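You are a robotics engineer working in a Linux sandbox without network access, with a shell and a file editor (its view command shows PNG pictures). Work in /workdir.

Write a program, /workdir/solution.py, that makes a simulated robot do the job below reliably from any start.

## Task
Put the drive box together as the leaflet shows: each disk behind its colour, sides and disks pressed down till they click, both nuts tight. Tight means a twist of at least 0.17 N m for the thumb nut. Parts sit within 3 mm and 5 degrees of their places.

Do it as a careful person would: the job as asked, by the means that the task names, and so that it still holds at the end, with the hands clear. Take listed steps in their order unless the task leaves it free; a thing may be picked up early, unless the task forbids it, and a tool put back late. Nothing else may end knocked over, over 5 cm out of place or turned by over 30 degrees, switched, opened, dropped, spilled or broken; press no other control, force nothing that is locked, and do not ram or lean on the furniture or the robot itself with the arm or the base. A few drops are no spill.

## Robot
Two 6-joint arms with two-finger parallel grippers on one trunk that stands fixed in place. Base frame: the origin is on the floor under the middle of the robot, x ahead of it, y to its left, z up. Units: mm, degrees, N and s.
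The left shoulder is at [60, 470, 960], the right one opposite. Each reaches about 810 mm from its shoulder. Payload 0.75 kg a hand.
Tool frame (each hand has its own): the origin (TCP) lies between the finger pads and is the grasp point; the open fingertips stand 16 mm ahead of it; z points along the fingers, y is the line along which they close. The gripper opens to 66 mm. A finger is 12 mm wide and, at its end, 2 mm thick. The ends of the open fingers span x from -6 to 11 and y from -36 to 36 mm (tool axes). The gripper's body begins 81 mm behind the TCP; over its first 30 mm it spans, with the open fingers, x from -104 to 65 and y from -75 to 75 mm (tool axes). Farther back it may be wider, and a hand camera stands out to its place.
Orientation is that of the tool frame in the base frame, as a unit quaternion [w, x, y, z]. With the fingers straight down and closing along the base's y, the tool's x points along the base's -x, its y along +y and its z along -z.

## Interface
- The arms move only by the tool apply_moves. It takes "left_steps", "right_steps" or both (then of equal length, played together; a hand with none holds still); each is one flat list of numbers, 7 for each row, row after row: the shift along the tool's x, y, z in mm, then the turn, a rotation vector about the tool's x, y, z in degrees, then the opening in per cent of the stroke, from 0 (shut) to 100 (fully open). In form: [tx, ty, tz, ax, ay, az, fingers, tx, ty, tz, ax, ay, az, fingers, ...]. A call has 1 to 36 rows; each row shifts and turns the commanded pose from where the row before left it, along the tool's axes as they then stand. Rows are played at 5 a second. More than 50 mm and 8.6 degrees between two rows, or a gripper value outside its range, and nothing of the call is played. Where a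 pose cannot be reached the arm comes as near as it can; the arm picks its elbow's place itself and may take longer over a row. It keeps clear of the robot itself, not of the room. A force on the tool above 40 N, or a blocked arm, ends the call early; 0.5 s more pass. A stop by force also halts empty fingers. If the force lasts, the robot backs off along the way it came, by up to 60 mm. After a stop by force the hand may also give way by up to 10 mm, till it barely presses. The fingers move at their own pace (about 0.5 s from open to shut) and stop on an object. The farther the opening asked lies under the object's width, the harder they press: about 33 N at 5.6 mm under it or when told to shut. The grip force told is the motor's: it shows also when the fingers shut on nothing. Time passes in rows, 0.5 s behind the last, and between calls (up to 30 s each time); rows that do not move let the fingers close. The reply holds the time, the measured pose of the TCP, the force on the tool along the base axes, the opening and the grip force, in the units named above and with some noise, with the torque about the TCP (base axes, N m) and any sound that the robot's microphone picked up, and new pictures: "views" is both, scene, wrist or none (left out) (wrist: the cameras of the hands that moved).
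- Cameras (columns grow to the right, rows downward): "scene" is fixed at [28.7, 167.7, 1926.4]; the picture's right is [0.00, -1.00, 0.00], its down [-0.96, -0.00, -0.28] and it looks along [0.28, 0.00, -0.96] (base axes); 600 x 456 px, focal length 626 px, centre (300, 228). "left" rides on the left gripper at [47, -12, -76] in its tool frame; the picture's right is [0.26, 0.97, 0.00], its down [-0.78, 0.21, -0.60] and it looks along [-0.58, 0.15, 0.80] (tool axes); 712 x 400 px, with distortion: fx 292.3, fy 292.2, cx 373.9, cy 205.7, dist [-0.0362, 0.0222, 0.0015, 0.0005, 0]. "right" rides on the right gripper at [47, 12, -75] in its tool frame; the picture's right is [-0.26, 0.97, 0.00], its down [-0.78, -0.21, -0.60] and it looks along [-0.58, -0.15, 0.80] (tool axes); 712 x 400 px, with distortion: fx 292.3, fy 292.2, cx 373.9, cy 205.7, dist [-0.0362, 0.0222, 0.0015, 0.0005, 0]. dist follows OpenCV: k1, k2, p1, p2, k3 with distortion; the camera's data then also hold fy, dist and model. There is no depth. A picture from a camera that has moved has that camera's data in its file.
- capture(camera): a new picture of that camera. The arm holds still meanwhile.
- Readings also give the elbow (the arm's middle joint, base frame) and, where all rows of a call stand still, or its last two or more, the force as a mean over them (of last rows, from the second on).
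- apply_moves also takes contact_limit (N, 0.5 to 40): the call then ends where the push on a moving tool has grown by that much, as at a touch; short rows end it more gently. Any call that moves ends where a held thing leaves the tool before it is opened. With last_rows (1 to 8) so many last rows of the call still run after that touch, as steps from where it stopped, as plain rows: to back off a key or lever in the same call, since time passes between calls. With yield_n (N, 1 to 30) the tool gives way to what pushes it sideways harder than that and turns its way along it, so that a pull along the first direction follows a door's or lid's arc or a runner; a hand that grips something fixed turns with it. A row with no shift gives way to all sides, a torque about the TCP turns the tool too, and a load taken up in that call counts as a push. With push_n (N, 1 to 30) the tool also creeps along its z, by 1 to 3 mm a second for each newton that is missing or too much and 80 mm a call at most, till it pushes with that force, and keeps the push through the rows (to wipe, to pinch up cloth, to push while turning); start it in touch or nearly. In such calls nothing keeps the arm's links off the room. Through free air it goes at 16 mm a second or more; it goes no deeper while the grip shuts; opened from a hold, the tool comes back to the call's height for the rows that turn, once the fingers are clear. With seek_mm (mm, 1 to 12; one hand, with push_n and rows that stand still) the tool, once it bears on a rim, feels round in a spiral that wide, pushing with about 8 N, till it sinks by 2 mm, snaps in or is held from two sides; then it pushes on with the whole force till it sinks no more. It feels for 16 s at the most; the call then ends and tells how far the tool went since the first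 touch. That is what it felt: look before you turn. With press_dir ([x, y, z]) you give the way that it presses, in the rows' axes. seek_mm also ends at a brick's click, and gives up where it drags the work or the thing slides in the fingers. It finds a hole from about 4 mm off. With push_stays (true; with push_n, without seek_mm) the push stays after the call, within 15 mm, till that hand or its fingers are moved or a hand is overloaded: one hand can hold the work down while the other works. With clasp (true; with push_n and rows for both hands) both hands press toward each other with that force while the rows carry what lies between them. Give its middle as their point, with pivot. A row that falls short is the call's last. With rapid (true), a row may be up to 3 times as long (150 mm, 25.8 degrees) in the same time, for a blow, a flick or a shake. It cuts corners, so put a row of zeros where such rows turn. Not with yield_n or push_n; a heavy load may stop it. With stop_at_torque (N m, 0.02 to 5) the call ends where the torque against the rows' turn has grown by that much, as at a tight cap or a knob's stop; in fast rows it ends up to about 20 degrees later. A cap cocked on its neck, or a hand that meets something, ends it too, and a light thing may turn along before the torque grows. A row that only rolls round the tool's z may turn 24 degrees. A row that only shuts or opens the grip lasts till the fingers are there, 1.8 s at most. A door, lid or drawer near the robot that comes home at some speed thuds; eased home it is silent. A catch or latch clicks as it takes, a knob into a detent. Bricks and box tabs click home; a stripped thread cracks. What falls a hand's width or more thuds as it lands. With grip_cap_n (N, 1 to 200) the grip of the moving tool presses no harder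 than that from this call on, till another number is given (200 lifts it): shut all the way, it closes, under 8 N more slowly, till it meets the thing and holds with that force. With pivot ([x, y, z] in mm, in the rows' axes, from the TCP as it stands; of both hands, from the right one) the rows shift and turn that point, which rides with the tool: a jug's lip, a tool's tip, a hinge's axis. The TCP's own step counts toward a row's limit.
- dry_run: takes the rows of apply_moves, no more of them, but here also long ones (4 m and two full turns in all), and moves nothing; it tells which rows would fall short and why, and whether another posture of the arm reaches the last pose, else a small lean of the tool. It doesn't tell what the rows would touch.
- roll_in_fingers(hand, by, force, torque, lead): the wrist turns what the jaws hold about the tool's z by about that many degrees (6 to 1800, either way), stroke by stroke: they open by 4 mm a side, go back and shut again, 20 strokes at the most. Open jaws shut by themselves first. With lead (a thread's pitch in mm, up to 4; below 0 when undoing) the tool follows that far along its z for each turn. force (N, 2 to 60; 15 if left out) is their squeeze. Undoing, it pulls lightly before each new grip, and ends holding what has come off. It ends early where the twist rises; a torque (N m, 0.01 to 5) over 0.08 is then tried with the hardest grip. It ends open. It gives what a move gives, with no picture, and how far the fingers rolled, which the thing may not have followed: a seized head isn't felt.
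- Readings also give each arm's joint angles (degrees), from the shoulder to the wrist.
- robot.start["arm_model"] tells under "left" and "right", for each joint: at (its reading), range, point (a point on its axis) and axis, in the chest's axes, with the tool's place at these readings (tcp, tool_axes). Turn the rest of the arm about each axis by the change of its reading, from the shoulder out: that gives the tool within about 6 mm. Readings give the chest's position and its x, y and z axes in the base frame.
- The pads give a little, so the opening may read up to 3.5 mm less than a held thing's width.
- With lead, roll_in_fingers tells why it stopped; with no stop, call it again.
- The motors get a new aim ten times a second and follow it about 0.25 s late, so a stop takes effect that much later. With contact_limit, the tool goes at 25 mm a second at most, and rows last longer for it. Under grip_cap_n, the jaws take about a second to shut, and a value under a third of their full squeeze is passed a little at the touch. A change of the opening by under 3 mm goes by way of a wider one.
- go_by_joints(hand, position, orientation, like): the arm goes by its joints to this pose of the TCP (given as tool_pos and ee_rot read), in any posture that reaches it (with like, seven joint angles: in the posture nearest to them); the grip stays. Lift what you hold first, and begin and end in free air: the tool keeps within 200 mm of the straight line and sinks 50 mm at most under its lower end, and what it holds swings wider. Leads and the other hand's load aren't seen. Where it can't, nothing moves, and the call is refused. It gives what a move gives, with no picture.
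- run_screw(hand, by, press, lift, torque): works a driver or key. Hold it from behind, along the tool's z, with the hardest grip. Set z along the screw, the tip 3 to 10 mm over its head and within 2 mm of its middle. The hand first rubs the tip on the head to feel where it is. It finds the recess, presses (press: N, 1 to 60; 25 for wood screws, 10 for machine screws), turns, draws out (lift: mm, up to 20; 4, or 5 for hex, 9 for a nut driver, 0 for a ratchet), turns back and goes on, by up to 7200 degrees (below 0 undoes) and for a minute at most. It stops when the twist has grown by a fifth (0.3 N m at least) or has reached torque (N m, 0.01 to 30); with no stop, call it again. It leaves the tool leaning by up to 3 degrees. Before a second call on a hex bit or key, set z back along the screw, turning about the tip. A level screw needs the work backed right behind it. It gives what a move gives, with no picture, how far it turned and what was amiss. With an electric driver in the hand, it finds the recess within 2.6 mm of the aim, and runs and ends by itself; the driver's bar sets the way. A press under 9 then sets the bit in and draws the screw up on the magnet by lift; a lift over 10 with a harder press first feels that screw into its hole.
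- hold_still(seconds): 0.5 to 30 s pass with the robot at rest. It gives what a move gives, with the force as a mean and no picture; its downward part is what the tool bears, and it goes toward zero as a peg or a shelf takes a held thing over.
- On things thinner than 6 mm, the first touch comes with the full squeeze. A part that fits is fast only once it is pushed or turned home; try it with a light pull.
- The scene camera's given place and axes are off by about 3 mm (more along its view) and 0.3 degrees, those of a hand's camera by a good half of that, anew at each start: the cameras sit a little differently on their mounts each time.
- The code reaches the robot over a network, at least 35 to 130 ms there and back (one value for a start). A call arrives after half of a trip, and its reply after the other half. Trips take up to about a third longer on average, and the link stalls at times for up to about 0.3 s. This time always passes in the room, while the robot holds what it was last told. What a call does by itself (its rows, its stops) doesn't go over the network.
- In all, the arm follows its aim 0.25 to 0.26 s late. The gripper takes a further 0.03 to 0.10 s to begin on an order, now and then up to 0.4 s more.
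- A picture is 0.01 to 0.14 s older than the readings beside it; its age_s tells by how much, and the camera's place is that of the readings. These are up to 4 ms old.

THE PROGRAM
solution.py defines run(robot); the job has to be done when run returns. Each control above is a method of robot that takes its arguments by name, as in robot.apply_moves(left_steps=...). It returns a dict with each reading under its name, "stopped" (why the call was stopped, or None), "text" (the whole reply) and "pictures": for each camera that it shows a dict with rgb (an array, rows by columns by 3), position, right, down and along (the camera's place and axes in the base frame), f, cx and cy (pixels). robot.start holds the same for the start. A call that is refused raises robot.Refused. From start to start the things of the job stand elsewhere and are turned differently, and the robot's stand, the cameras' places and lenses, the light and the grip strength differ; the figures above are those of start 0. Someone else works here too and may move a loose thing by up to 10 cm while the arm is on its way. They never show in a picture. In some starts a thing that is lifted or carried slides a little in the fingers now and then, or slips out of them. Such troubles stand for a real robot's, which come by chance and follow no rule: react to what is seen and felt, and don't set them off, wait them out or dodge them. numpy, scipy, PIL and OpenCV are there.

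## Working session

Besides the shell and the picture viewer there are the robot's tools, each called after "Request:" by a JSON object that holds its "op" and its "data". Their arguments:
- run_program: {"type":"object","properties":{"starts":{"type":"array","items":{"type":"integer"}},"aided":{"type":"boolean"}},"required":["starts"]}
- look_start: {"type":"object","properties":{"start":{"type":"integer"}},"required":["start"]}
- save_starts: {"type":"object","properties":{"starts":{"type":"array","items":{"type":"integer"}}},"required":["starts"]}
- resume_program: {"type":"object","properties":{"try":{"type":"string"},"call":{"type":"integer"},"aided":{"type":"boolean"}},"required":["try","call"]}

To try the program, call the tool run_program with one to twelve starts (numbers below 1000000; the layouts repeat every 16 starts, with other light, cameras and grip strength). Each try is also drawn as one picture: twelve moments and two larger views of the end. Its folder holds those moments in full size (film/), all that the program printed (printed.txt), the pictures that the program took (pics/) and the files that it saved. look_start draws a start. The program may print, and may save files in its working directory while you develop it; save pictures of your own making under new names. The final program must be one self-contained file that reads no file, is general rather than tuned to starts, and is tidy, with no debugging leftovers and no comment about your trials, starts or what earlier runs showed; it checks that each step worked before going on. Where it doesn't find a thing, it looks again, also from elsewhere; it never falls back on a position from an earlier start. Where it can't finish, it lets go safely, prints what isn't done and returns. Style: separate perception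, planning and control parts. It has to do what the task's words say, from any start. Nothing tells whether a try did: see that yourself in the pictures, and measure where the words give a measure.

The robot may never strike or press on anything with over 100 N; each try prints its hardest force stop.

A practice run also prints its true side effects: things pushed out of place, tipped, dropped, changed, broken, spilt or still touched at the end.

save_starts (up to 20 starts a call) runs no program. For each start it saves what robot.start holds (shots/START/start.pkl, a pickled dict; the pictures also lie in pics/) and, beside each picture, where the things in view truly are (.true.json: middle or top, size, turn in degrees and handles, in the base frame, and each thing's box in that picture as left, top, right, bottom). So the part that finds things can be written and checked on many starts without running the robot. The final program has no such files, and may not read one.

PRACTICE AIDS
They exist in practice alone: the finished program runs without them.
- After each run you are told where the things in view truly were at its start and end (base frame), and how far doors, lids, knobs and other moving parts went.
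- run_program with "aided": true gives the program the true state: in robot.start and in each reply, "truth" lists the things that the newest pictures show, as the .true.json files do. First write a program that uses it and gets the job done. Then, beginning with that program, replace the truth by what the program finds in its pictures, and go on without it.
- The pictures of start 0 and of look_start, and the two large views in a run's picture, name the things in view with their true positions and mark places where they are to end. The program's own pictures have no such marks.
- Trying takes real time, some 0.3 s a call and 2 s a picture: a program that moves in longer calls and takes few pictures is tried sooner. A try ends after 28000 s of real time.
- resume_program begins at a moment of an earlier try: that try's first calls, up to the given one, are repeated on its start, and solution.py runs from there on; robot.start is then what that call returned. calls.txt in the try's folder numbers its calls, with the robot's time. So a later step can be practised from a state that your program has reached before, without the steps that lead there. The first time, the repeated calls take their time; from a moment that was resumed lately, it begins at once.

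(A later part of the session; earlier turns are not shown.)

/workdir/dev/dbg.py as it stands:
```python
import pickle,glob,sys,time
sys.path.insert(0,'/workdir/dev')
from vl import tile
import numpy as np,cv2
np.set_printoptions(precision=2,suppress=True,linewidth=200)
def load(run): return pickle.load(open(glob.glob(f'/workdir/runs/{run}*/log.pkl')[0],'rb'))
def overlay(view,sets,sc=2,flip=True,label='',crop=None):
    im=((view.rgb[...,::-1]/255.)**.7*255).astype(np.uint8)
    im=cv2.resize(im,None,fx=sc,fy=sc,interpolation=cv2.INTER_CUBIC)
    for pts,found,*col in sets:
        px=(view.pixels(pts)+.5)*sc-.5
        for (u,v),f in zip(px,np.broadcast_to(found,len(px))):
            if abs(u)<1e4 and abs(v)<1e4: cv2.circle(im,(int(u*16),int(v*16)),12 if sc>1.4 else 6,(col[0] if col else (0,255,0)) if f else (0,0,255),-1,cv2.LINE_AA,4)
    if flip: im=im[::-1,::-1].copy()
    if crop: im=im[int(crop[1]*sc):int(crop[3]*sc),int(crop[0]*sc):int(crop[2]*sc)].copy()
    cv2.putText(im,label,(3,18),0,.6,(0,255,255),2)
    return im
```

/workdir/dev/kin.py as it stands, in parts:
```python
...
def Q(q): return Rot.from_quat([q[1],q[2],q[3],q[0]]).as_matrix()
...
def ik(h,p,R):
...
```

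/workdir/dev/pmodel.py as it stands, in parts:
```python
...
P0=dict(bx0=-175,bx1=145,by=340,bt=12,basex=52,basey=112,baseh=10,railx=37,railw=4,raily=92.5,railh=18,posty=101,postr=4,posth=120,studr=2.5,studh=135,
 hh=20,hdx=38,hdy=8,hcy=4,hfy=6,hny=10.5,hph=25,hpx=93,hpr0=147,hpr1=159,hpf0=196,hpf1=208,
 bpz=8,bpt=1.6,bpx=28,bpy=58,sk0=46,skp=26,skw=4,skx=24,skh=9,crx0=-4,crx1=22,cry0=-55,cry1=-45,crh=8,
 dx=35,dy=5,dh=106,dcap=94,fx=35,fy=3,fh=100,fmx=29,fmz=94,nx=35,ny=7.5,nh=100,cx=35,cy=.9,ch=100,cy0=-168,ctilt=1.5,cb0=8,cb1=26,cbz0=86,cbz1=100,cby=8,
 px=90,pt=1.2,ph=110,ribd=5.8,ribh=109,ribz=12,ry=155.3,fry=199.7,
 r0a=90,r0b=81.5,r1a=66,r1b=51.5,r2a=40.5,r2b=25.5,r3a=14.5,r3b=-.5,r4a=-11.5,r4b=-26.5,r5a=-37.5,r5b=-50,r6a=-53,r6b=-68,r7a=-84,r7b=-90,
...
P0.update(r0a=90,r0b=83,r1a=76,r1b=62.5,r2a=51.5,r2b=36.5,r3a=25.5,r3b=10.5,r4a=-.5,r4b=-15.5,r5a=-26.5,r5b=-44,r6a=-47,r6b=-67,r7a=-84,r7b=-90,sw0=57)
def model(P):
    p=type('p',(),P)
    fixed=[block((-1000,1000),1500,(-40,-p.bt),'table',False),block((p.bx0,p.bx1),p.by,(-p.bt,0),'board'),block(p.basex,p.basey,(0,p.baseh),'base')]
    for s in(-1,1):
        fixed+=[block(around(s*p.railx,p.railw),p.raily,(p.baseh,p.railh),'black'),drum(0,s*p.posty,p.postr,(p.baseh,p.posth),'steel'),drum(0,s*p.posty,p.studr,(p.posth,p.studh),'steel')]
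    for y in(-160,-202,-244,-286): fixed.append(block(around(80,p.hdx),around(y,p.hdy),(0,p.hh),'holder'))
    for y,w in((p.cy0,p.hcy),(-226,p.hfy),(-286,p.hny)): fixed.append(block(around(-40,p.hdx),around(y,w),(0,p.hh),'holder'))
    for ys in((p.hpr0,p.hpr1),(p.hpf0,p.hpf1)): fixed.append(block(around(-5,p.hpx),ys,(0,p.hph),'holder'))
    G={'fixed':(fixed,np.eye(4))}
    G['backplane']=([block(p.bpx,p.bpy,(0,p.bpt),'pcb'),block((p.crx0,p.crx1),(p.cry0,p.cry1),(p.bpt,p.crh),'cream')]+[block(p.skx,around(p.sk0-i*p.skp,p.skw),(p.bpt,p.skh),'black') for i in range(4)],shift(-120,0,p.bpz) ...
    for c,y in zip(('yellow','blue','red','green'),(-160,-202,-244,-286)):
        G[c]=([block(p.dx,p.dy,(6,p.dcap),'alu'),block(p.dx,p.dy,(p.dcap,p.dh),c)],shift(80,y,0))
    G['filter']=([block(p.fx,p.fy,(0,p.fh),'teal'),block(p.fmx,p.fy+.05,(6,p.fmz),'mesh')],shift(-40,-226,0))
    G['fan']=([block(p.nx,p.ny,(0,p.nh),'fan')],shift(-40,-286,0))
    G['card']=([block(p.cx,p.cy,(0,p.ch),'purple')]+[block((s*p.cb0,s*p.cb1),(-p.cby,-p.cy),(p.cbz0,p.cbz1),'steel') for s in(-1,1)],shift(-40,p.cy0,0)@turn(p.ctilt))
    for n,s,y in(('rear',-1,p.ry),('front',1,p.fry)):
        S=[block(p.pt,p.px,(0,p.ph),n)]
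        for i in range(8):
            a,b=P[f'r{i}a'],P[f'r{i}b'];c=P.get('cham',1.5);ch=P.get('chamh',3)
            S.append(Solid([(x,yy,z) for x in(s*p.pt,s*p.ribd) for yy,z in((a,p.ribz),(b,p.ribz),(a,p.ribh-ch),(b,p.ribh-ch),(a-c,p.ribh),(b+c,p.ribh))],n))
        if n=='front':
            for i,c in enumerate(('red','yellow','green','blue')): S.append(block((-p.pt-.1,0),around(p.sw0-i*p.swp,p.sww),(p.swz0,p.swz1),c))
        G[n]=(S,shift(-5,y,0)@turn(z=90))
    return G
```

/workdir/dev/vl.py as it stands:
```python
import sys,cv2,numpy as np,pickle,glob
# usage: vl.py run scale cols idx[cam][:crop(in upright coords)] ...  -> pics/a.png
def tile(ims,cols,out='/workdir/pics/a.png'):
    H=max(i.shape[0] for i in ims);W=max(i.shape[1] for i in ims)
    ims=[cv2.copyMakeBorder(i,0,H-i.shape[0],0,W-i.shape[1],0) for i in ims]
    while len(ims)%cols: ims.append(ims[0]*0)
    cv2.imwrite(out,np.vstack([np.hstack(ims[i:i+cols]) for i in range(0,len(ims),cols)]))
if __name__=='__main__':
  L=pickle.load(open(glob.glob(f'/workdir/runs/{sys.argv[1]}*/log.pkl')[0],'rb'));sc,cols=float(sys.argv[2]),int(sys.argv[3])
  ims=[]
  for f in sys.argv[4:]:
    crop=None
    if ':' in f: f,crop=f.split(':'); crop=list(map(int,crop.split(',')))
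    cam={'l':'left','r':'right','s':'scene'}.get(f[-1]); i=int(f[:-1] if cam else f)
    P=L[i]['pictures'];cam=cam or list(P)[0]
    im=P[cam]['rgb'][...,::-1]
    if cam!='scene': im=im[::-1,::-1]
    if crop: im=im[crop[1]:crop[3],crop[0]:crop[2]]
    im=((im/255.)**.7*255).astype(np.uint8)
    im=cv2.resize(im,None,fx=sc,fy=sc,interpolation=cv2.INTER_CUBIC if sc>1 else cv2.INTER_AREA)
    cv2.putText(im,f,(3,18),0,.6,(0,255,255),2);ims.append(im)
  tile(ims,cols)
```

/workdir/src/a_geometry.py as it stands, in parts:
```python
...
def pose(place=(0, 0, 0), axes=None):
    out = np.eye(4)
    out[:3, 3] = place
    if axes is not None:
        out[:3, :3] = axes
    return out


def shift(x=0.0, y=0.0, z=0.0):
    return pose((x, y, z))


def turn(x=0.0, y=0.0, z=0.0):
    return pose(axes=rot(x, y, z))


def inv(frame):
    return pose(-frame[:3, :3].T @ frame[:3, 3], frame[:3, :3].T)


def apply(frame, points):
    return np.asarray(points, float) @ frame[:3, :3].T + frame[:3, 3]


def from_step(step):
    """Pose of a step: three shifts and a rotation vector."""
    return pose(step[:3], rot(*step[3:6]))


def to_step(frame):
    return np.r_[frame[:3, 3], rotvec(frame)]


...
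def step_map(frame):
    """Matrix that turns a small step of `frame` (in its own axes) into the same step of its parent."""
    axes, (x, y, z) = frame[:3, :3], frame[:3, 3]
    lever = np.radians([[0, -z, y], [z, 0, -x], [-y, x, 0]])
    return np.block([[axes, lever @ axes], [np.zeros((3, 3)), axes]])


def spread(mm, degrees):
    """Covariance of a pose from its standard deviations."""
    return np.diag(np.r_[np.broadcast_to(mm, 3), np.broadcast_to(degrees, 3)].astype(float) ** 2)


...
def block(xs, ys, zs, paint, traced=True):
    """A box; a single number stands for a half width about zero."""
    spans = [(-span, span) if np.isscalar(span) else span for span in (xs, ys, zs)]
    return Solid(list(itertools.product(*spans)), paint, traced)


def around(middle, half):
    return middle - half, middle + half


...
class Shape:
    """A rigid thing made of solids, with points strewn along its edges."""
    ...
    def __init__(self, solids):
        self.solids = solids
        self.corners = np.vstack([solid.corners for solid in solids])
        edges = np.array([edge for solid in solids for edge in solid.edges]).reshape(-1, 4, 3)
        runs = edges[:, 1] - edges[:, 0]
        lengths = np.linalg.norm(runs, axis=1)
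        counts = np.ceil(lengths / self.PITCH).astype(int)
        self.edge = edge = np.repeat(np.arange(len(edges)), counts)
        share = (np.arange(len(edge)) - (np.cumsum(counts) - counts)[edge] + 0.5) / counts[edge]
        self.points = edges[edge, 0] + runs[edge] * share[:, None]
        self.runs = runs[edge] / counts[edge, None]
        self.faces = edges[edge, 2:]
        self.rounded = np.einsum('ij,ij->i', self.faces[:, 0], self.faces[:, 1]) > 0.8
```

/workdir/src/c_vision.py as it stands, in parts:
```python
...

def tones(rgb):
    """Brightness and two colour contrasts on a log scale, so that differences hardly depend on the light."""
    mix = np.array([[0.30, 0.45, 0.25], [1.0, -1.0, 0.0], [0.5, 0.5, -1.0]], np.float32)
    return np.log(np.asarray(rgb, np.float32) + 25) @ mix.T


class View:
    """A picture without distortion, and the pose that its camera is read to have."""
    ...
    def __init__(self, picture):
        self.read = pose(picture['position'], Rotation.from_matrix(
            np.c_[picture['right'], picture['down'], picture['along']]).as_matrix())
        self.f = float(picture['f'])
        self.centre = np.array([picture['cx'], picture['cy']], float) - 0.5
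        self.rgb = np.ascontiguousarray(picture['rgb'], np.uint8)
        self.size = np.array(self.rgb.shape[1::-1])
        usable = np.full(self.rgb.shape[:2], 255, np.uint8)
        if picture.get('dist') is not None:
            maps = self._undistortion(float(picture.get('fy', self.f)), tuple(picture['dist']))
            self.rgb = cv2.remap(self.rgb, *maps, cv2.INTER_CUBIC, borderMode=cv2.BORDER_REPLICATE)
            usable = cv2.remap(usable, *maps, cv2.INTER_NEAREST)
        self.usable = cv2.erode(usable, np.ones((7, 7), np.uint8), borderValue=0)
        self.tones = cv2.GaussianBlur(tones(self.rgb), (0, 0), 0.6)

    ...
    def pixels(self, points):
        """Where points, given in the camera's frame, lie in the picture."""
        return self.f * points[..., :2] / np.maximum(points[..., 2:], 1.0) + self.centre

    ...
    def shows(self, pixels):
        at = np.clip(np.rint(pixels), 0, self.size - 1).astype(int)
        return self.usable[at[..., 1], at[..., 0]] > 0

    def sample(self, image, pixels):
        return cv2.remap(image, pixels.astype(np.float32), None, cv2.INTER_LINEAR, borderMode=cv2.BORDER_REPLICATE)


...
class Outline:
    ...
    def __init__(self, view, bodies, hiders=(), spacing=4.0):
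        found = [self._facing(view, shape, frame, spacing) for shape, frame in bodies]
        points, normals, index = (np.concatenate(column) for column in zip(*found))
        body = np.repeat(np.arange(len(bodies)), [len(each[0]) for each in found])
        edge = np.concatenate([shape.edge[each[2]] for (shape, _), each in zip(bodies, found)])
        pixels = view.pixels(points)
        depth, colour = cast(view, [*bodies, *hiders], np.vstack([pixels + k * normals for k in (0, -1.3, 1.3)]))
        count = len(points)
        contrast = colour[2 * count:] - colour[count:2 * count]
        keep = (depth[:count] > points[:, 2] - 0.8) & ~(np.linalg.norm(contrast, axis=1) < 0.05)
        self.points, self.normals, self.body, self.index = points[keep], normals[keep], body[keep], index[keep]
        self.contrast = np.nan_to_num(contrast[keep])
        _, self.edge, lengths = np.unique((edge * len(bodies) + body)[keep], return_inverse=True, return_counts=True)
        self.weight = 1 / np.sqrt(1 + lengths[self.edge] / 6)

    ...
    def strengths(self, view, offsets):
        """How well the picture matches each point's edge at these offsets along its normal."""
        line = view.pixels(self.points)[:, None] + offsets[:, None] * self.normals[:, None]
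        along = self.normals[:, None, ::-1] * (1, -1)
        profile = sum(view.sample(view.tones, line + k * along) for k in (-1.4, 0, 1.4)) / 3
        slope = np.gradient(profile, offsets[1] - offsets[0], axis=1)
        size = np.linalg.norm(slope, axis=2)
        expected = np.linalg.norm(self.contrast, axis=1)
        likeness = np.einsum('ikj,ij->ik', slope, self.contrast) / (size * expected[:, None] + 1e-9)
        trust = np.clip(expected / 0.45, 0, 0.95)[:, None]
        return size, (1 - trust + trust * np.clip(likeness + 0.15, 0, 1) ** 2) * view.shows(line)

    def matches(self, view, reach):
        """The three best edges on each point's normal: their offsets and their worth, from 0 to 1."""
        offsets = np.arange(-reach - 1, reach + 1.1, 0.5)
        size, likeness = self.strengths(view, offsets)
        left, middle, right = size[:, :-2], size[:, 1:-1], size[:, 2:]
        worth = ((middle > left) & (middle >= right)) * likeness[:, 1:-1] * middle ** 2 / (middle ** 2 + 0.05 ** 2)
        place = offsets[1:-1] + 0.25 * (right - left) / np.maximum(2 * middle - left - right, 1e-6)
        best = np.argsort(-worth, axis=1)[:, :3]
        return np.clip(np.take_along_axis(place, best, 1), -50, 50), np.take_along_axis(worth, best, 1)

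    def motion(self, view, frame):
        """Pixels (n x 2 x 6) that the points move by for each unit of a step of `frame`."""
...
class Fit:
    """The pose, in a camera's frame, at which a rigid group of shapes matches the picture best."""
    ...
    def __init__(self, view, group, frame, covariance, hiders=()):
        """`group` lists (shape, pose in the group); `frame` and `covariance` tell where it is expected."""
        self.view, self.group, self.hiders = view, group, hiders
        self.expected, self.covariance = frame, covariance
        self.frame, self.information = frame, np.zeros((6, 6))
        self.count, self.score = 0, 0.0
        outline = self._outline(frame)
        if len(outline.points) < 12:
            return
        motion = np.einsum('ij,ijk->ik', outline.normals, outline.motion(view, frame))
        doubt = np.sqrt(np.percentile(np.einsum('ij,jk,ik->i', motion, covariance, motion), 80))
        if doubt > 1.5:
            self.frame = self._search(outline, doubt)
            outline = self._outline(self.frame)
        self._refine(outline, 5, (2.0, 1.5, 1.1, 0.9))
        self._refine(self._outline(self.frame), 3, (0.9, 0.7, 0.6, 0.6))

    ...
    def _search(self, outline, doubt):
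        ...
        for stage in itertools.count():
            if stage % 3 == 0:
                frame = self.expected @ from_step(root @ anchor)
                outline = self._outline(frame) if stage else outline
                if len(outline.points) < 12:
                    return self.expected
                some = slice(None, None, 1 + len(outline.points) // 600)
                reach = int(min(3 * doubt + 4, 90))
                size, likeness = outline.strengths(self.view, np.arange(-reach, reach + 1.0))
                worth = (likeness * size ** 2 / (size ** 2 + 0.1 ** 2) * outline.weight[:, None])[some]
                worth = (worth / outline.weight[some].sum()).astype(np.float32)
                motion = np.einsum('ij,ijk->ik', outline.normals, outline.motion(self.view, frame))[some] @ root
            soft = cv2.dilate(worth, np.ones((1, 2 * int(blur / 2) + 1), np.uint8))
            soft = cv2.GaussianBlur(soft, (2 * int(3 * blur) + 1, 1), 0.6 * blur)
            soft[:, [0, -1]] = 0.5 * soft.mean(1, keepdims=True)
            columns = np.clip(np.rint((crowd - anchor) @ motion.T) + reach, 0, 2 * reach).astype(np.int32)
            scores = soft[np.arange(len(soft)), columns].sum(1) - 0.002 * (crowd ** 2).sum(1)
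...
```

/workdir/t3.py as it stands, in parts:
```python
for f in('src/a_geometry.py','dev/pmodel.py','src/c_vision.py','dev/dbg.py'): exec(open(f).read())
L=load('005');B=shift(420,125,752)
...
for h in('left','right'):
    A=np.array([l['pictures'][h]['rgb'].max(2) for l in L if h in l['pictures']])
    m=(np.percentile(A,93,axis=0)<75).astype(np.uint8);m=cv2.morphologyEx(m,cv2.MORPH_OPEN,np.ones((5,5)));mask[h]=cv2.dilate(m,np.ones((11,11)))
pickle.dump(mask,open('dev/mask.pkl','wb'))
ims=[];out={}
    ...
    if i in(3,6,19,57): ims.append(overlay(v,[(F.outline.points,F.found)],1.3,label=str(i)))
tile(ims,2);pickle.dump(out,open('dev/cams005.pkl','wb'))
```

View /workdir/pics/a.png

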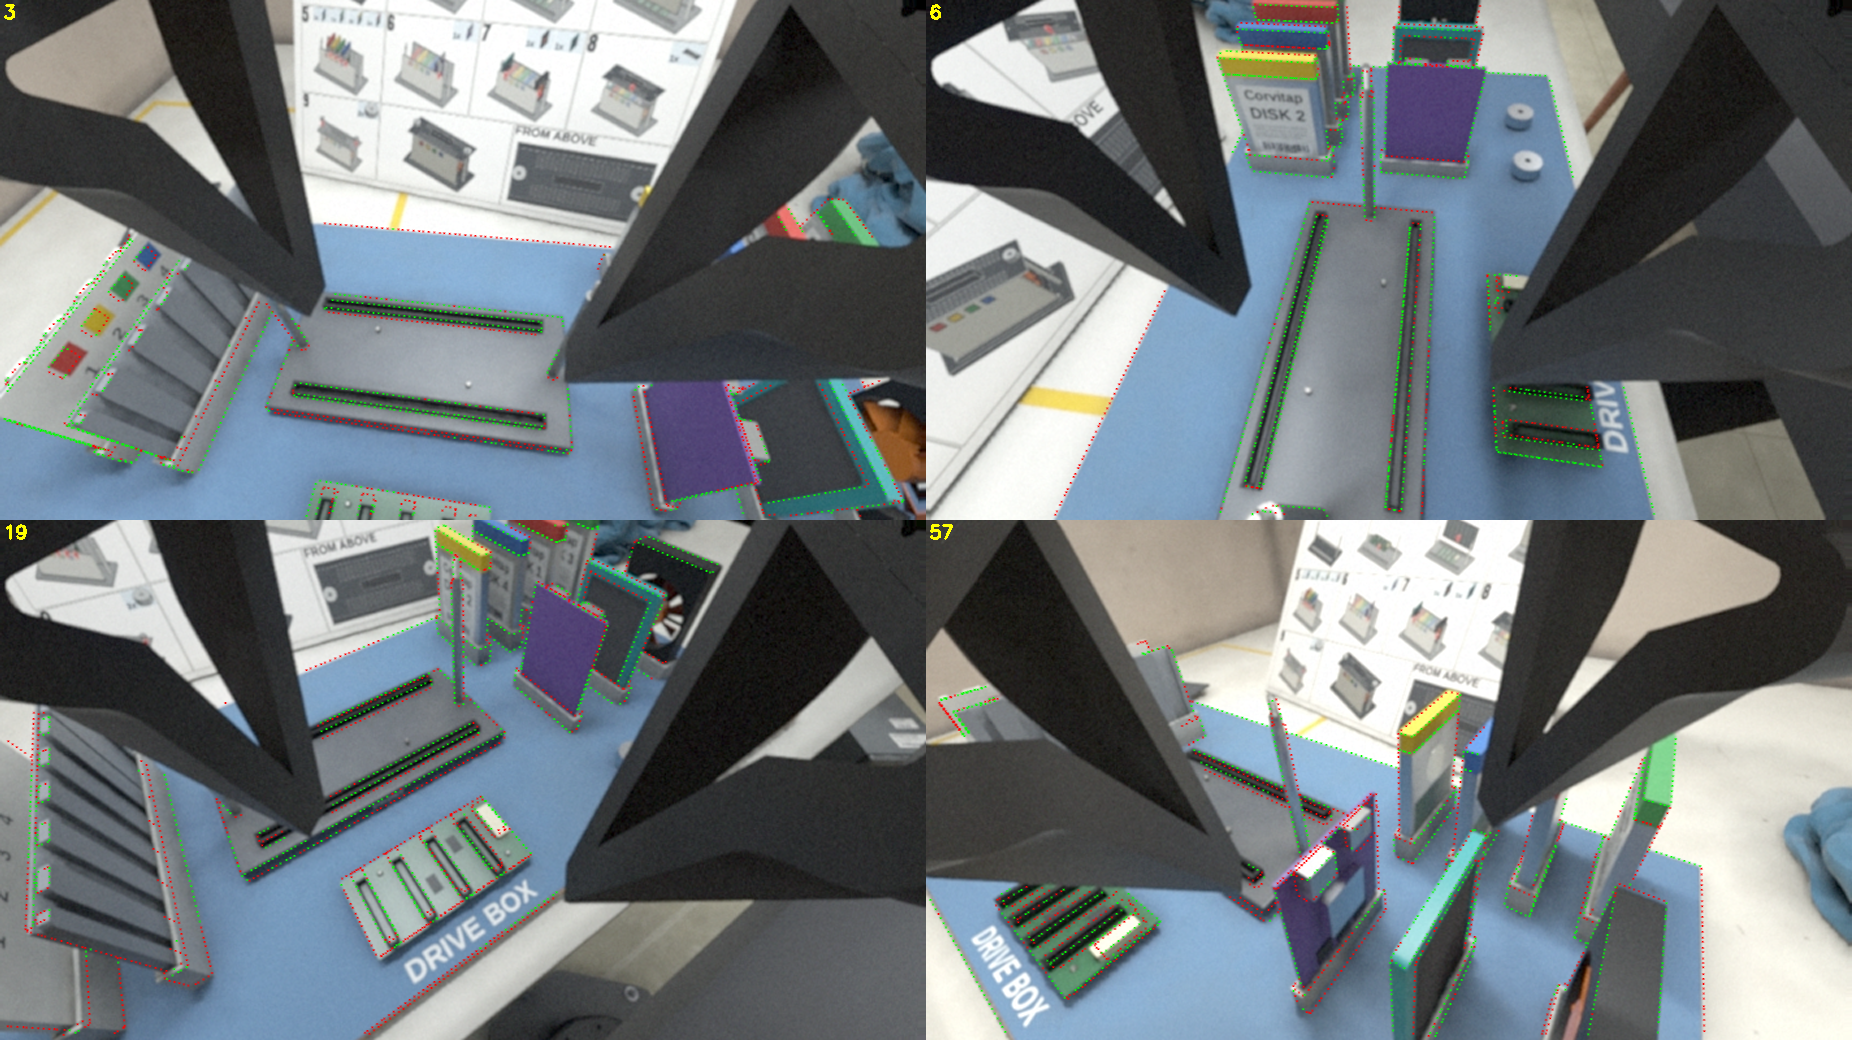

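```bash
cd /workdir; python3 - <<'E'
s=open('src/c_vision.py').read()
s=s.replace('''def tones(rgb):
    """Brightness and two colour contrasts on a log scale, so that differences hardly depend on the light."""
    mix = np.array([[0.30, 0.45, 0.25], [1.0, -1.0, 0.0], [0.5, 0.5, -1.0]], np.float32)
    return np.log(np.asarray(rgb, np.float32) + 25) @ mix.T
''','''TONE_MIX = np.array([[0.30, 0.45, 0.25], [0.7, -0.7, 0.0], [0.35, 0.35, -0.7]], np.float32)
TONE_FLOOR = 25


def tones(rgb):
    """Brightness and two colour contrasts on a log scale, so that differences hardly depend on the light."""
    return np.log(np.asarray(rgb, np.float32) + TONE_FLOOR) @ TONE_MIX.T
''')
s=s.replace("self.tones = cv2.GaussianBlur(tones(self.rgb), (0, 0), 0.6)","self.smooth = cv2.GaussianBlur(self.rgb.astype(np.float32), (0, 0), 0.5)")
s=s.replace('''    def sample(self, image, pixels):
        return cv2.remap(image, pixels.astype(np.float32), None, cv2.INTER_LINEAR, borderMode=cv2.BORDER_REPLICATE)''','''    def colours(self, pixels):
        return cv2.remap(self.smooth, pixels.astype(np.float32), None, cv2.INTER_CUBIC,
                         borderMode=cv2.BORDER_REPLICATE).clip(0)''')
s=s.replace('''        profile = sum(view.sample(view.tones, line + k * along) for k in (-1.4, 0, 1.4)) / 3
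        slope = np.gradient(profile, offsets[1] - offsets[0], axis=1)
''','''        profile = sum(view.colours(line + k * along) for k in (-1.4, 0, 1.4)) / 3
        change = np.gradient(profile, offsets[1] - offsets[0], axis=1)
        slope = (change / (profile + TONE_FLOOR)) @ TONE_MIX.T
''')
s=s.replace("        return size, (1 - trust + trust * np.clip(likeness + 0.15, 0, 1) ** 2) * view.shows(line)","        likeness = (1 - trust + trust * np.clip(likeness + 0.15, 0, 1) ** 2) * view.shows(line)\n        return np.linalg.norm(change, axis=2), size, likeness")
s=s.replace('''        size, likeness = self.strengths(view, offsets)
        left, middle, right = size[:, :-2], size[:, 1:-1], size[:, 2:]
        worth = ((middle > left) & (middle >= right)) * likeness[:, 1:-1] * middle ** 2 / (middle ** 2 + 0.05 ** 2)
''','''        change, size, likeness = self.strengths(view, offsets)
        left, middle, right = change[:, :-2], change[:, 1:-1], change[:, 2:]
        worth = ((middle > left) & (middle >= right)) * (likeness * size ** 2 / (size ** 2 + 0.05 ** 2))[:, 1:-1]
''')
s=s.replace("size, likeness = outline.strengths","_, size, likeness = outline.strengths")
s=s.replace('''        keep = (depth[:count] >''','''        with np.errstate(invalid='ignore'):
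            drop = depth[2 * count:] - depth[count:2 * count]
        shadowed = (np.abs(drop) > 3.5) & (np.abs(drop) < 25) & (np.abs(contrast[:, 0]) < 0.05)
        contrast[shadowed, 0] = -0.3 * np.sign(drop[shadowed])
        keep = (depth[:count] >''')
open('src/c_vision.py','w').write(s)
s=open('dev/pmodel.py').read()
s=s.replace("def model(P):","""P0.update(railg=1.7,skg=2.2,skr=1,rtilt=0,ftilt=0,hcy0=-168,hrx=-5,r0=0,cham=1.5,chamh=3,dby=5,dbx=35)
def trough(x,y,hx,hy,gx,gy,zs,paint):
    if hx>hy: return [block(around(x,hx),(y+s*gy,y+s*hy),zs,paint) for s in(-1,1)]+[block((x+s*gx,x+s*hx),around(y,gy),zs,paint) for s in(-1,1)]
    return [block((x+s*gx,x+s*hx),around(y,hy),zs,paint) for s in(-1,1)]+[block(around(x,gx),(y+s*gy,y+s*hy),zs,paint) for s in(-1,1)]
def model(P):""")
s=s.replace("[block(around(s*p.railx,p.railw),p.raily,(p.baseh,p.railh),'black'),","[*trough(s*p.railx,0,p.railw,p.raily,p.railg,p.raily-2,(p.baseh,p.railh),'black'),")
s=s.replace("[block(p.skx,around(p.sk0-i*p.skp,p.skw),(p.bpt,p.skh),'black') for i in range(4)]","[b for i in range(4) for b in trough(0,p.sk0-i*p.skp,p.skx,p.skw,p.skx-1.6,p.skg,(p.bpt,p.skh),'black')]")
s=s.replace("((p.cy0,p.hcy)","((p.hcy0,p.hcy)").replace("shift(-5,y,0)@turn(z=90)","shift(-5,y,0)@turn(p.rtilt if s<0 else p.ftilt)@turn(z=90)").replace("block(p.dx,p.dy,(6,p.dcap)","block(p.dbx,p.dby,(6,p.dcap)")
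open('dev/pmodel.py','w').write(s)
E
cat > dev/ba.py <<'E'
for f in('src/a_geometry.py','dev/pmodel.py','src/c_vision.py','dev/dbg.py'): exec(open(f).read())
import os
L=load('005');mask=pickle.load(open('dev/mask.pkl','rb'));cams=pickle.load(open('dev/cams005.pkl','rb'))
P=dict(P0)
if os.path.exists('dev/P.pkl'): P.update(pickle.load(open('dev/P.pkl','rb')))
for a in sys.argv[2:]: k,v=a.split('=');P[k]=float(v)
free=[k for k in P if k not in('skr','hrx','r0','bt','ribz','skp','swp')]
def edges(P): return [apply(T,np.array([e[:2] for s in S for e in s.edges])) for S,T in model(P).values()]
V={}
for i,(h,T,s) in cams.items():
    if i in(34,35,36):continue
    v=View(L[i]['pictures'][h]);v.usable[mask[h]>0]=0;V[i]=v
for it in range(int(sys.argv[1])):
    G=[(Shape(s),T) for s,T in model(P).values()];E0=edges(P);off=np.cumsum([0]+[len(e) for e in E0]);E0=np.vstack(E0)
    dE=np.array([(np.vstack(edges({**P,k:P[k]+.01}))-E0)/.01 for k in free])
    n=len(free)+4;D=[]
    for i,v in V.items():
        h,T,_=cams[i];F=Fit(v,G,T,step_map(inv(T))@spread(.5,.1)@step_map(inv(T)).T*1);o=F.outline;T=F.frame
        pl,w=o.matches(v,5);M=o.motion(v,T);m=np.einsum('ij,ijk->ik',o.normals,M)
        e=np.array([off[b]+G[b][0].edge[k] for b,k in zip(o.body,o.index)]);X=np.array([apply(G[b][1],G[b][0].points[k]) for b,k in zip(o.body,o.index)])
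        pl=pl-np.einsum('ij,ij->i',v.pixels(apply(T,X))-v.pixels(o.points),o.normals)[:,None]
        sh=np.linalg.norm(X-E0[e,0],axis=1)/np.linalg.norm(E0[e,1]-E0[e,0],axis=1)
        Jp=np.einsum('pij,ij->ip',dE[:,e,0]*(1-sh)[:,None]+dE[:,e,1]*sh[:,None],m[:,:3])
        px=v.pixels(o.points);c=tones(v.colours(px[:,None]+np.array([-2,2])[:,None]*o.normals[:,None]))[...,0]
        Jp=np.c_[Jp,c[:,1]-c[:,0],o.normals,np.einsum('ij,ij->i',px-v.centre,o.normals)/v.f]
        D.append([i,T,np.c_[m,Jp],pl,w,o.weight,np.zeros(6),F.score])
    x=np.zeros(n)
    for width in(2,1.5,1.2,1,.8,.7,.7,.6,.6,.6):
        H=np.eye(n)*.3;g=np.zeros(n);back=[]
        for d in D:
            i,T,A,pl,w,ow,s,_=d;miss=pl-(A@np.r_[s,x])[:,None];b=w*np.exp(-.5*(miss/width)**2);b/=b.sum(1,keepdims=True)+.15
            Hf=A.T@(A*(ow*b.sum(1))[:,None]);gf=A.T@(ow*(b*pl).sum(1));Ci=np.linalg.inv(Hf[:6,:6]+.01*np.eye(6))
            H+=Hf[6:,6:]-Hf[6:,:6]@Ci@Hf[:6,6:];g+=gf[6:]-Hf[6:,:6]@Ci@gf[:6];back.append((Ci,gf[:6],Hf[:6,6:]))
        x=np.linalg.solve(H,g)
        for d,(Ci,gc,Hc) in zip(D,back): d[6]=Ci@(gc-Hc@x)
    for k,dx in zip(free,x): P[k]+=np.clip(dx,-2,2)
    for k in('cy','pt','railg','skg','cham','chamh'): P[k]=max(P[k],.3)
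    for d in D: cams[d[0]]=(cams[d[0]][0],d[1]@from_step(d[6]),d[7])
    print('score',np.mean([d[7] for d in D]),'bias,cx,cy,f',x[-4:])
sd=np.sqrt(np.diag(np.linalg.inv(H)))
print(' '.join(f'{k}={P[k]:.2f}'+('?' if s>.2 else '') for k,s in zip(free,sd)))
pickle.dump(P,open('dev/P.pkl','wb'));pickle.dump(cams,open('dev/cams005.pkl','wb'))
E
time python3 dev/ba.py 6
```

```text
score 0.5295044535209591 bias,cx,cy,f [-0.41  0.03 -0.12 -0.16]
score 0.6831629281433023 bias,cx,cy,f [-0.38  0.06 -0.18 -0.18]
score 0.7468288461701341 bias,cx,cy,f [-0.38  0.05 -0.29 -0.23]
score 0.7573756200150307 bias,cx,cy,f [-0.38  0.1  -0.39 -0.25]
score 0.7607183074669429 bias,cx,cy,f [-0.38  0.11 -0.37 -0.22]
score 0.7624432710796137 bias,cx,cy,f [-0.38  0.14 -0.42 -0.26]
bx0=-173.90 bx1=143.74 by=339.03 basex=51.21 basey=111.37 baseh=14.11 railx=37.12 railw=4.86 raily=93.44 railh=21.67 posty=100.00 postr=3.98 posth=124.52 studr=2.40 studh=134.02 hh=21.79 hdx=38.11 hdy=7.84 hcy=3.66 hfy=5.77 hny=10.49 hph=31.84 hpx=93.60 hpr0=146.32 hpr1=159.95 hpf0=195.42 hpf1=208.89 bpz=0.70 bpt=9.72 bpx=27.97 bpy=57.99 sk0=46.00 skw=3.99 skx=26.94 skh=15.81 crx0=-6.99 crx1=18.87 cry0=-54.84 cry1=-45.10 crh=15.42 dx=34.91 dy=4.84 dh=106.20 dcap=92.28 fx=34.86 fy=3.10 fh=100.22 fmx=27.89 fmz=92.22 nx=34.87 ny=7.52 nh=100.11 cx=35.01 cy=0.99 ch=100.25 cy0=-166.08 ctilt=2.05 cb0=7.71 cb1=24.01 cbz0=87.15 cbz1=100.16 cby=9.11 px=90.07 pt=0.69 ph=109.81 ribd=6.47 ribh=110.04 ry=155.78 fry=199.27 r0a=90.02 r0b=81.51 r1a=74.44 r1b=59.31 r2a=48.69 r2b=33.30 r3a=22.72 r3b=7.26 r4a=-3.31 r4b=-18.72 r5a=-29.27 r5b=-46.46 r6a=-49.46 r6b=-67.89 r7a=-84.04 r7b=-89.92 sw0=54.01 sww=7.95 swz0=84.20 swz1=99.85 railg=1.77 skg=2.17 rtilt=0.26 ftilt=-0.36 hcy0=-166.12 cham=1.67 chamh=3.59 dby=4.78 dbx=34.98
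real	1m7.466s
user	1m14.169s
sys	0m0.971s
```

```bash
cd /workdir; python3 - <<'E'
s=open('src/c_vision.py').read()
s=s.replace('''        change = np.gradient(profile, offsets[1] - offsets[0], axis=1)
        slope = (change / (profile + TONE_FLOOR)) @ TONE_MIX.T
''','''        change = np.gradient(profile ** GAMMA, axis=1)
        slope = np.gradient(tones(profile), offsets[1] - offsets[0], axis=1)
''').replace("TONE_FLOOR = 25\n","TONE_FLOOR = 25\nGAMMA = 2.0\n")
open('src/c_vision.py','w').write(s)
E
sed -i "s/'skr','hrx'/'skr','bpt','hrx'/" dev/ba.py; python3 dev/ba.py 3 bpz=8.2 bpt=2 skh=8.5 crh=8 skx=25 pt=1 ribd=6 ry=155.5 fry=199.5
cat > t4.py <<'E'
for f in('src/a_geometry.py','dev/pmodel.py','src/c_vision.py','dev/dbg.py'): exec(open(f).read())
L=load('005');mask=pickle.load(open('dev/mask.pkl','rb'));cams=pickle.load(open('dev/cams005.pkl','rb'));P=pickle.load(open('dev/P.pkl','rb'))
def ortho(ids,o,u,v,W,H,res):
    g=np.array(o)+np.arange(0,H,res)[:,None,None]*np.array(v)+np.arange(0,W,res)[None,:,None]*np.array(u)
    acc=0;n=0
    for i in ids:
        h,T,_=cams[i];V=View(L[i]['pictures'][h]);V.usable[mask[h]>0]=0;px=V.pixels(apply(T,g));m=V.shows(px)[...,None];acc=acc+V.colours(px)*m;n=n+m
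    im=(((acc/np.maximum(n,1))/255).clip(0,1)**.7*255).astype(np.uint8)[...,::-1].copy()
    for a in range(0,W,10): cv2.line(im,(int(a/res),0),(int(a/res),8),(0,255,255));cv2.putText(im,str(int(np.dot(o,np.abs(u))+a*sum(u))),(int(a/res),20),0,.4,(0,255,255))
    for a in range(10,H,10): cv2.line(im,(0,int(a/res)),(8,int(a/res)),(0,255,255));cv2.putText(im,str(int(np.dot(o,np.abs(v))+a*sum(v))),(10,int(a/res)),0,.4,(0,255,255))
    return im
if __name__=='__main__':
  tile([ortho([15,16,17,14],(-85,65,16.5),(0,-1,0),(-1,0,0),130,70,.15),ortho([15,16,17,14],(-85,65,10.2),(0,-1,0),(-1,0,0),130,70,.15),ortho([5,6,8,9,11,12,13],(35,73,19),(0,-1,0),(-1,0,0),130,70,.15),ortho([24,22,23],(-30,149.5,125),(1,0,0),(0,0,-1),130,70,.15)],2)
E
python3 t4.py
```

```text
score 0.7408455961057571 bias,cx,cy,f [ 0.21  0.17 -0.4  -0.31]
score 0.7445109243003037 bias,cx,cy,f [ 0.22  0.17 -0.41 -0.31]
score 0.7470267062759779 bias,cx,cy,f [ 0.22  0.17 -0.44 -0.31]
bx0=-173.87 bx1=143.72 by=339.03 basex=51.15 basey=111.42 baseh=14.11 railx=37.13 railw=4.89 raily=93.41 railh=21.79 posty=100.00 postr=3.99 posth=124.52 studr=2.39 studh=134.14 hh=21.73 hdx=38.13 hdy=7.87 hcy=3.70 hfy=6.29 hny=10.54 hph=31.88 hpx=93.61 hpr0=146.29 hpr1=159.98 hpf0=195.40 hpf1=208.96 bpz=8.42 bpx=28.12 bpy=58.07 sk0=46.02 skw=3.99 skx=27.01 skh=8.33 crx0=-6.99 crx1=18.90 cry0=-54.87 cry1=-45.01 crh=7.71 dx=34.92 dy=4.86 dh=106.14 dcap=92.14 fx=34.81 fy=3.12 fh=100.17 fmx=27.96 fmz=92.36 nx=34.77 ny=7.50 nh=100.08 cx=34.96 cy=1.02 ch=100.17 cy0=-166.02 ctilt=2.10 cb0=7.16 cb1=23.99 cbz0=87.38 cbz1=100.07 cby=9.09 px=90.05 pt=0.72 ph=109.80 ribd=6.48 ribh=110.04 ry=155.84 fry=199.26 r0a=90.04 r0b=81.51 r1a=74.44 r1b=59.30 r2a=48.69 r2b=33.27 r3a=22.71 r3b=7.26 r4a=-3.30 r4b=-18.73 r5a=-29.25 r5b=-46.49 r6a=-49.48 r6b=-67.90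 r7a=-84.09 r7b=-89.92 sw0=54.01 sww=7.99 swz0=84.12 swz1=99.91 railg=1.80 skg=2.22 rtilt=0.29 ftilt=-0.39 hcy0=-166.09 cham=1.66 chamh=3.56 dby=4.74 dbx=34.94
```

View /workdir/pics/a.png

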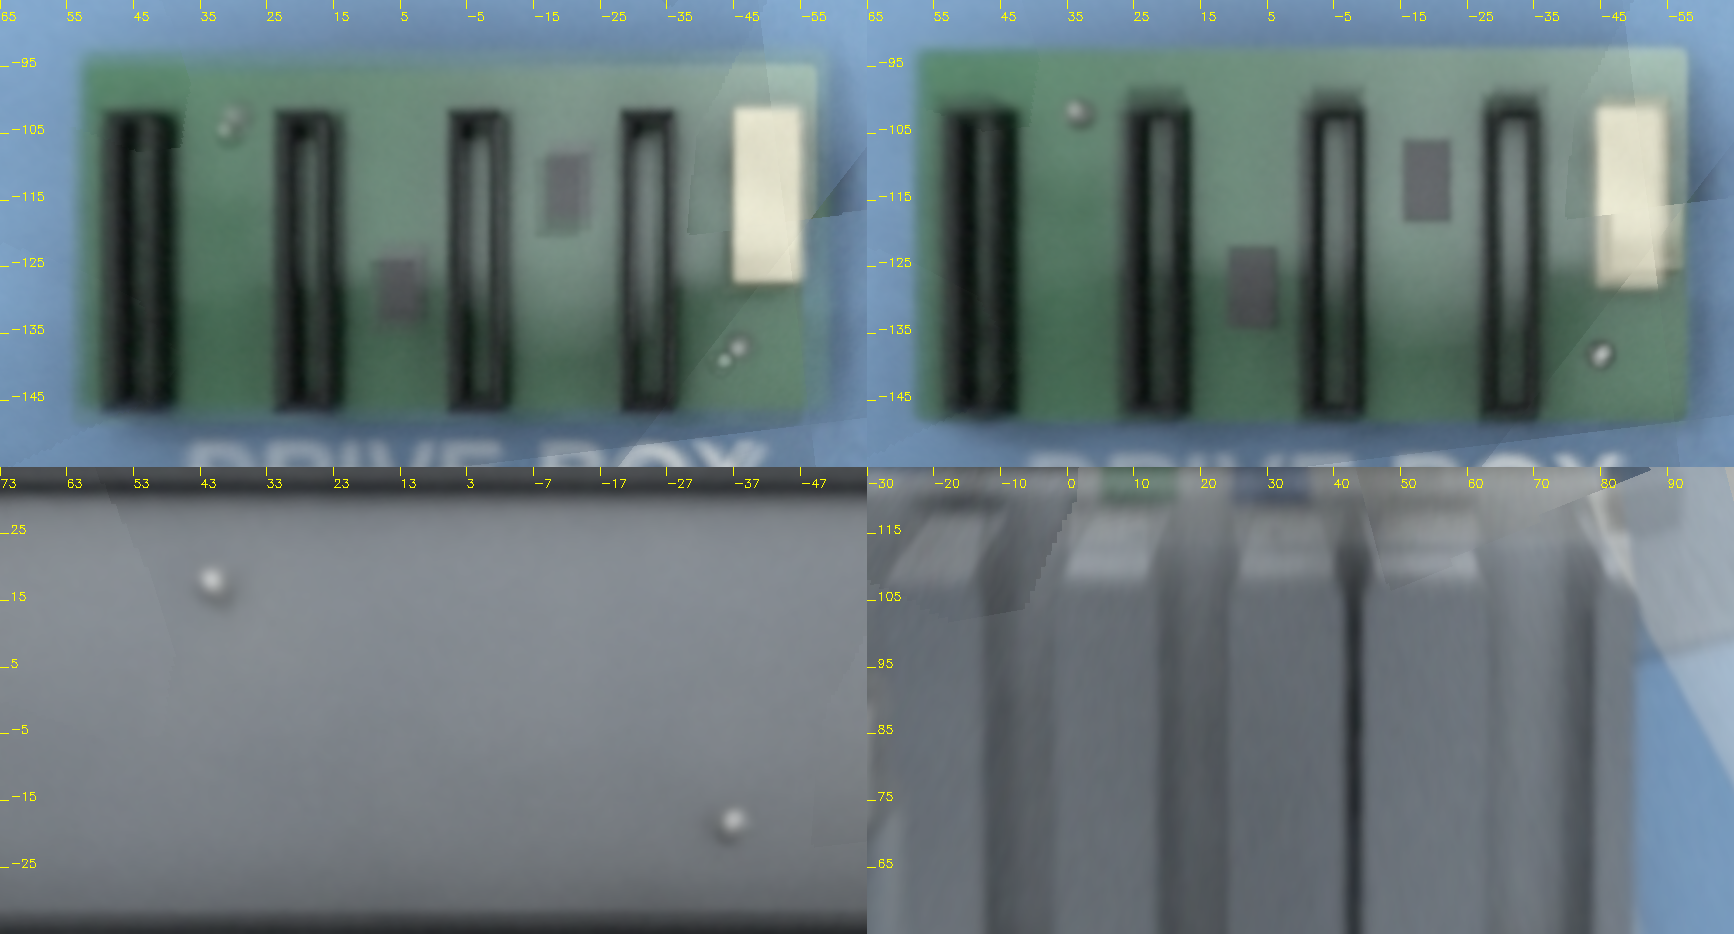

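```bash
cd /workdir; sed -i 's/GAMMA = 2.0/GAMMA = 1.6/' src/c_vision.py; sed -i "s/trough(0,p.sk0/trough(-4,p.sk0/" dev/pmodel.py;  python3 dev/ba.py 2 skx=23 | cut -c1-700; cat > t5.py <<'E'
for f in('dev/kin.py','src/a_geometry.py','dev/pmodel.py','src/c_vision.py','dev/dbg.py'): exec(open(f).read())
from scipy.optimize import least_squares
L=load('005');cams=pickle.load(open('dev/cams005.pkl','rb'));B=shift(420,125,752)
for i,(h,T,s) in cams.items():
    if i in(34,35,36):continue
    l=L[i];v=View(l['pictures'][h]);tool=pose(l[h+'_tool_pos'],Q(l[h+'_ee_rot']));X=inv(tool)@v.read
    true=B@inv(T)@inv(X)
    q=ik(h,tool[:3,3],tool[:3,:3]);qt=ik(h,true[:3,3],true[:3,:3])
    if i%2:print(i,h[0],q.round(0),'dq',(qt-q).round(1) if qt is not None else 0,'tool',to_step(inv(tool)@true).round(1),'dp',(true-tool)[:3,3].round(0))
E
python3 t5.py
```

```text
score 0.7675761780808217 bias,cx,cy,f [ 0.02  0.15 -0.38 -0.31]
score 0.7682086906924906 bias,cx,cy,f [ 0.02  0.17 -0.31 -0.28]
bx0=-173.84 bx1=143.74 by=339.00 basex=51.14 basey=111.39 baseh=14.12 railx=37.12 railw=4.87 raily=93.41 railh=21.78 posty=100.00 postr=3.98 posth=124.54 studr=2.39 studh=134.03 hh=21.73 hdx=38.11 hdy=7.85 hcy=3.66 hfy=6.15 hny=10.51 hph=31.88 hpx=93.59 hpr0=146.30 hpr1=159.97 hpf0=195.39 hpf1=208.90 bpz=8.39 bpx=28.07 bpy=58.03 sk0=46.01 skw=3.99 skx=22.86 skh=8.26 crx0=-6.91 crx1=18.93 cry0=-54.84 cry1=-45.03 crh=7.74 dx=34.93 dy=4.85 dh=106.18 dcap=92.19 fx=34.84 fy=3.12 fh=100.18 fmx=27.94 fmz=92.31 nx=34.82 ny=7.51 nh=100.08 cx=34.98 cy=1.01 ch=100.21 cy0=-166.06 ctilt=2.07 cb0=7.71 cb1=24.03 cbz0=87.27 cbz1=100.16 cby=9.13 px=90.03 pt=0.71 ph=109.81 ribd=6.47 ribh=110.06 ry=155.78 fry=
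3 l [53. 23. 73. -0. 84. 53.] dq [ 0.3  1.1 -1.1 -2.   0.6 -6.5] tool [-5.   0.2  3.5 -1.8 -1.1  7.1] dp [ 5.  0. -4.]
5 l [ 45.  21.  88.  -0.  72. -15.] dq [ 0.8  1.3 -1.4 -2.1  0.8 -5.9] tool [-3.7  1.8  2.9 -1.8  1.2  7.4] dp [ 3. -2. -3.]
7 l [ 51.  14. 102.  -5.  55.  23.] dq [ 0.6  1.2 -1.2 -2.2  0.6 -6.1] tool [-4.1  0.4  3.4 -1.9 -0.1  7.9] dp [ 4. -2. -3.]
9 l [47. 34. 83. -0. 62. 47.] dq [ 0.2  1.  -1.1 -1.9  0.6 -6.6] tool [-4.5  1.   3.  -1.6 -0.8  7.7] dp [ 5.  1. -3.]
11 l [43. 39. 58.  8. 92. 43.] dq [ 0.4  1.4 -1.7 -2.   0.9 -6.3] tool [-4.8  0.5  3.6 -2.  -0.9  6.7] dp [ 4.  1. -4.]
13 l [ 46.  43.  49.  -0.  88. 136.] dq [ 0.3  0.   0.6 -1.9 -0.2 -6.4] tool [-3.3 -1.3  3.3  1.  -1.7  6.9] dp [ 1.  3. -3.]
15 l [ 55.  26.  96.  -0.  58. 146.] dq [ 0.3  0.2  0.5 -2.1 -0.2 -6.4] tool [-4.2 -1.7  3.2  1.2 -1.4  7.8] dp [ 2.  4. -3.]
17 l [ 55.  28. 102.  -1.  50.  56.] dq [ 0.1  0.9 -1.  -2.   0.7 -6.7] tool [-4.8  1.3  3.1 -1.4 -0.8  8. ] dp [ 5.  1. -3.]
19 l [ 61.   9. 105.  -1.  67.  21.] dq [ 0.5  1.3 -1.1 -2.2  0.5 -6.2] tool [-4.9  2.3  3.5 -2.2  0.1  7.5] dp [ 5. -1. -3.]
21 l [ 33.   8. 109.  -0.  63. 123.] dq [ 0.3  0.2  0.2 -1.9 -0.  -6.5] tool [-4.1 -1.2  2.3  0.5 -1.7  7.7] dp [ 1.  4. -2.]
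23 l [ 25.  24.  84.   0.  72. 115.] dq [ 0.4  0.2  0.1 -1.9  0.1 -6.5] tool [-3.3 -0.6  2.3  0.3 -1.8  7.4] dp [ 1.  3. -2.]
25 l [ 48.  29.  77. -17.  93. 140.] dq [ 0.4  0.   0.4 -2.   0.  -6.4] tool [-3.1 -2.5  0.8  1.4 -1.7  6.7] dp [3. 3. 1.]
27 l [12. 17. 99. 23. 62. 91.] dq [ 0.4  0.5 -0.  -1.7  0.1 -6.6] tool [-4.   1.3  4.  -0.7 -1.6  7.6] dp [-1.  2. -5.]
29 l [ 24.   2. 117.   0.  62. -65.] dq [ 1.4  0.7 -0.4 -2.2  0.1 -5.3] tool [-1.8  0.9  2.2 -0.4  1.9  7.7] dp [ 1. -2. -2.]
31 l [  -1.   15.  104.   28.   65. -104.] dq [ 1.4  0.1 -0.1 -1.9 -0.1 -5.4] tool [-2.6 -2.3  4.4  1.   1.7  7.5] dp [-2. -4. -3.]
33 l [ 22.  -2. 106.   0.  76. -23.] dq [ 1.1  1.  -0.6 -2.   0.  -5.7] tool [-2.8  1.3  2.7 -1.6  1.2  7.3] dp [ 3. -1. -3.]
37 l [ -4.   6. 113.  10.  56. -59.] dq [ 1.3  0.6 -0.6 -2.   0.3 -5.4] tool [-2.6 -0.9  2.3 -0.4  1.6  7.8] dp [ 1. -3. -2.]
39 l [ 48.   4. 117. -34.  43.  70.] dq [ 0.3  0.9 -0.9 -1.8  0.6 -6.7] tool [-4.5 -2.   1.7 -0.9 -1.   8.3] dp [ 5. -2.  1.]
41 l [59. 29. 78. -0. 53. -0.] dq [ 0.7  1.4 -1.8 -2.4  1.1 -6. ] tool [-2.5  0.1  4.9 -1.6  0.8  8. ] dp [ 2. -3. -4.]
43 l [62. 34. 75. -2. 42.  3.] dq [ 0.6  1.4 -1.9 -2.3  1.2 -6.1] tool [-1.5 -0.7  5.1 -1.3  0.7  8.3] dp [ 1. -4. -4.]
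45 l [ 53.   2. 106. -10.  55.  27.] dq [ 0.5  1.3 -1.1 -2.1  0.6 -6.3] tool [-4.4  0.5  3.4 -1.7 -0.1  8. ] dp [ 5. -2. -2.]
53 r [ 32.  19.  95.  16.  44. -37.] dq [-0.3  1.3 -1.7 -0.1  2.4 -4.1] tool [ 1.8 -1.6  3.2 -1.1  1.6 -4. ] dp [ 1. -1. -4.]
55 r [  17.    6.  124.   47.   50. -104.] dq [ 0.1  1.2 -1.4 -1.   1.8 -3. ] tool [-0.9  0.   2.1 -1.8  0.2 -4. ] dp [-0.  2. -1.]
57 r [ 55.  15. 100.  -5.  44.  12.] dq [-0.7  0.8 -1.1  0.6  1.9 -5. ] tool [ 1.1 -4.9  2.4  0.1  1.7 -3.9] dp [ 3. -4. -3.]
59 r [ 69.  12. 108.  -9.  53.  44.] dq [-1.   0.5 -0.7  0.5  1.6 -5.2] tool [-1.6 -6.2  1.3  0.8  1.4 -3.9] dp [ 5. -5. -1.]
61 r [ 76.  21. 125. -68.  31. 115.] dq [-1.2  0.1 -0.5 -0.   0.5 -5. ] tool [-7.2 -5.   3.3  0.9 -0.4 -3.9] dp [ 9. -2.  1.]
63 r [ 55.   4. 103. -10.  56.  29.] dq [-1.   0.9 -0.9  0.6  1.5 -5.1] tool [-0.8 -5.9  3.3  0.5  1.5 -3.9] dp [ 5. -4. -3.]
```

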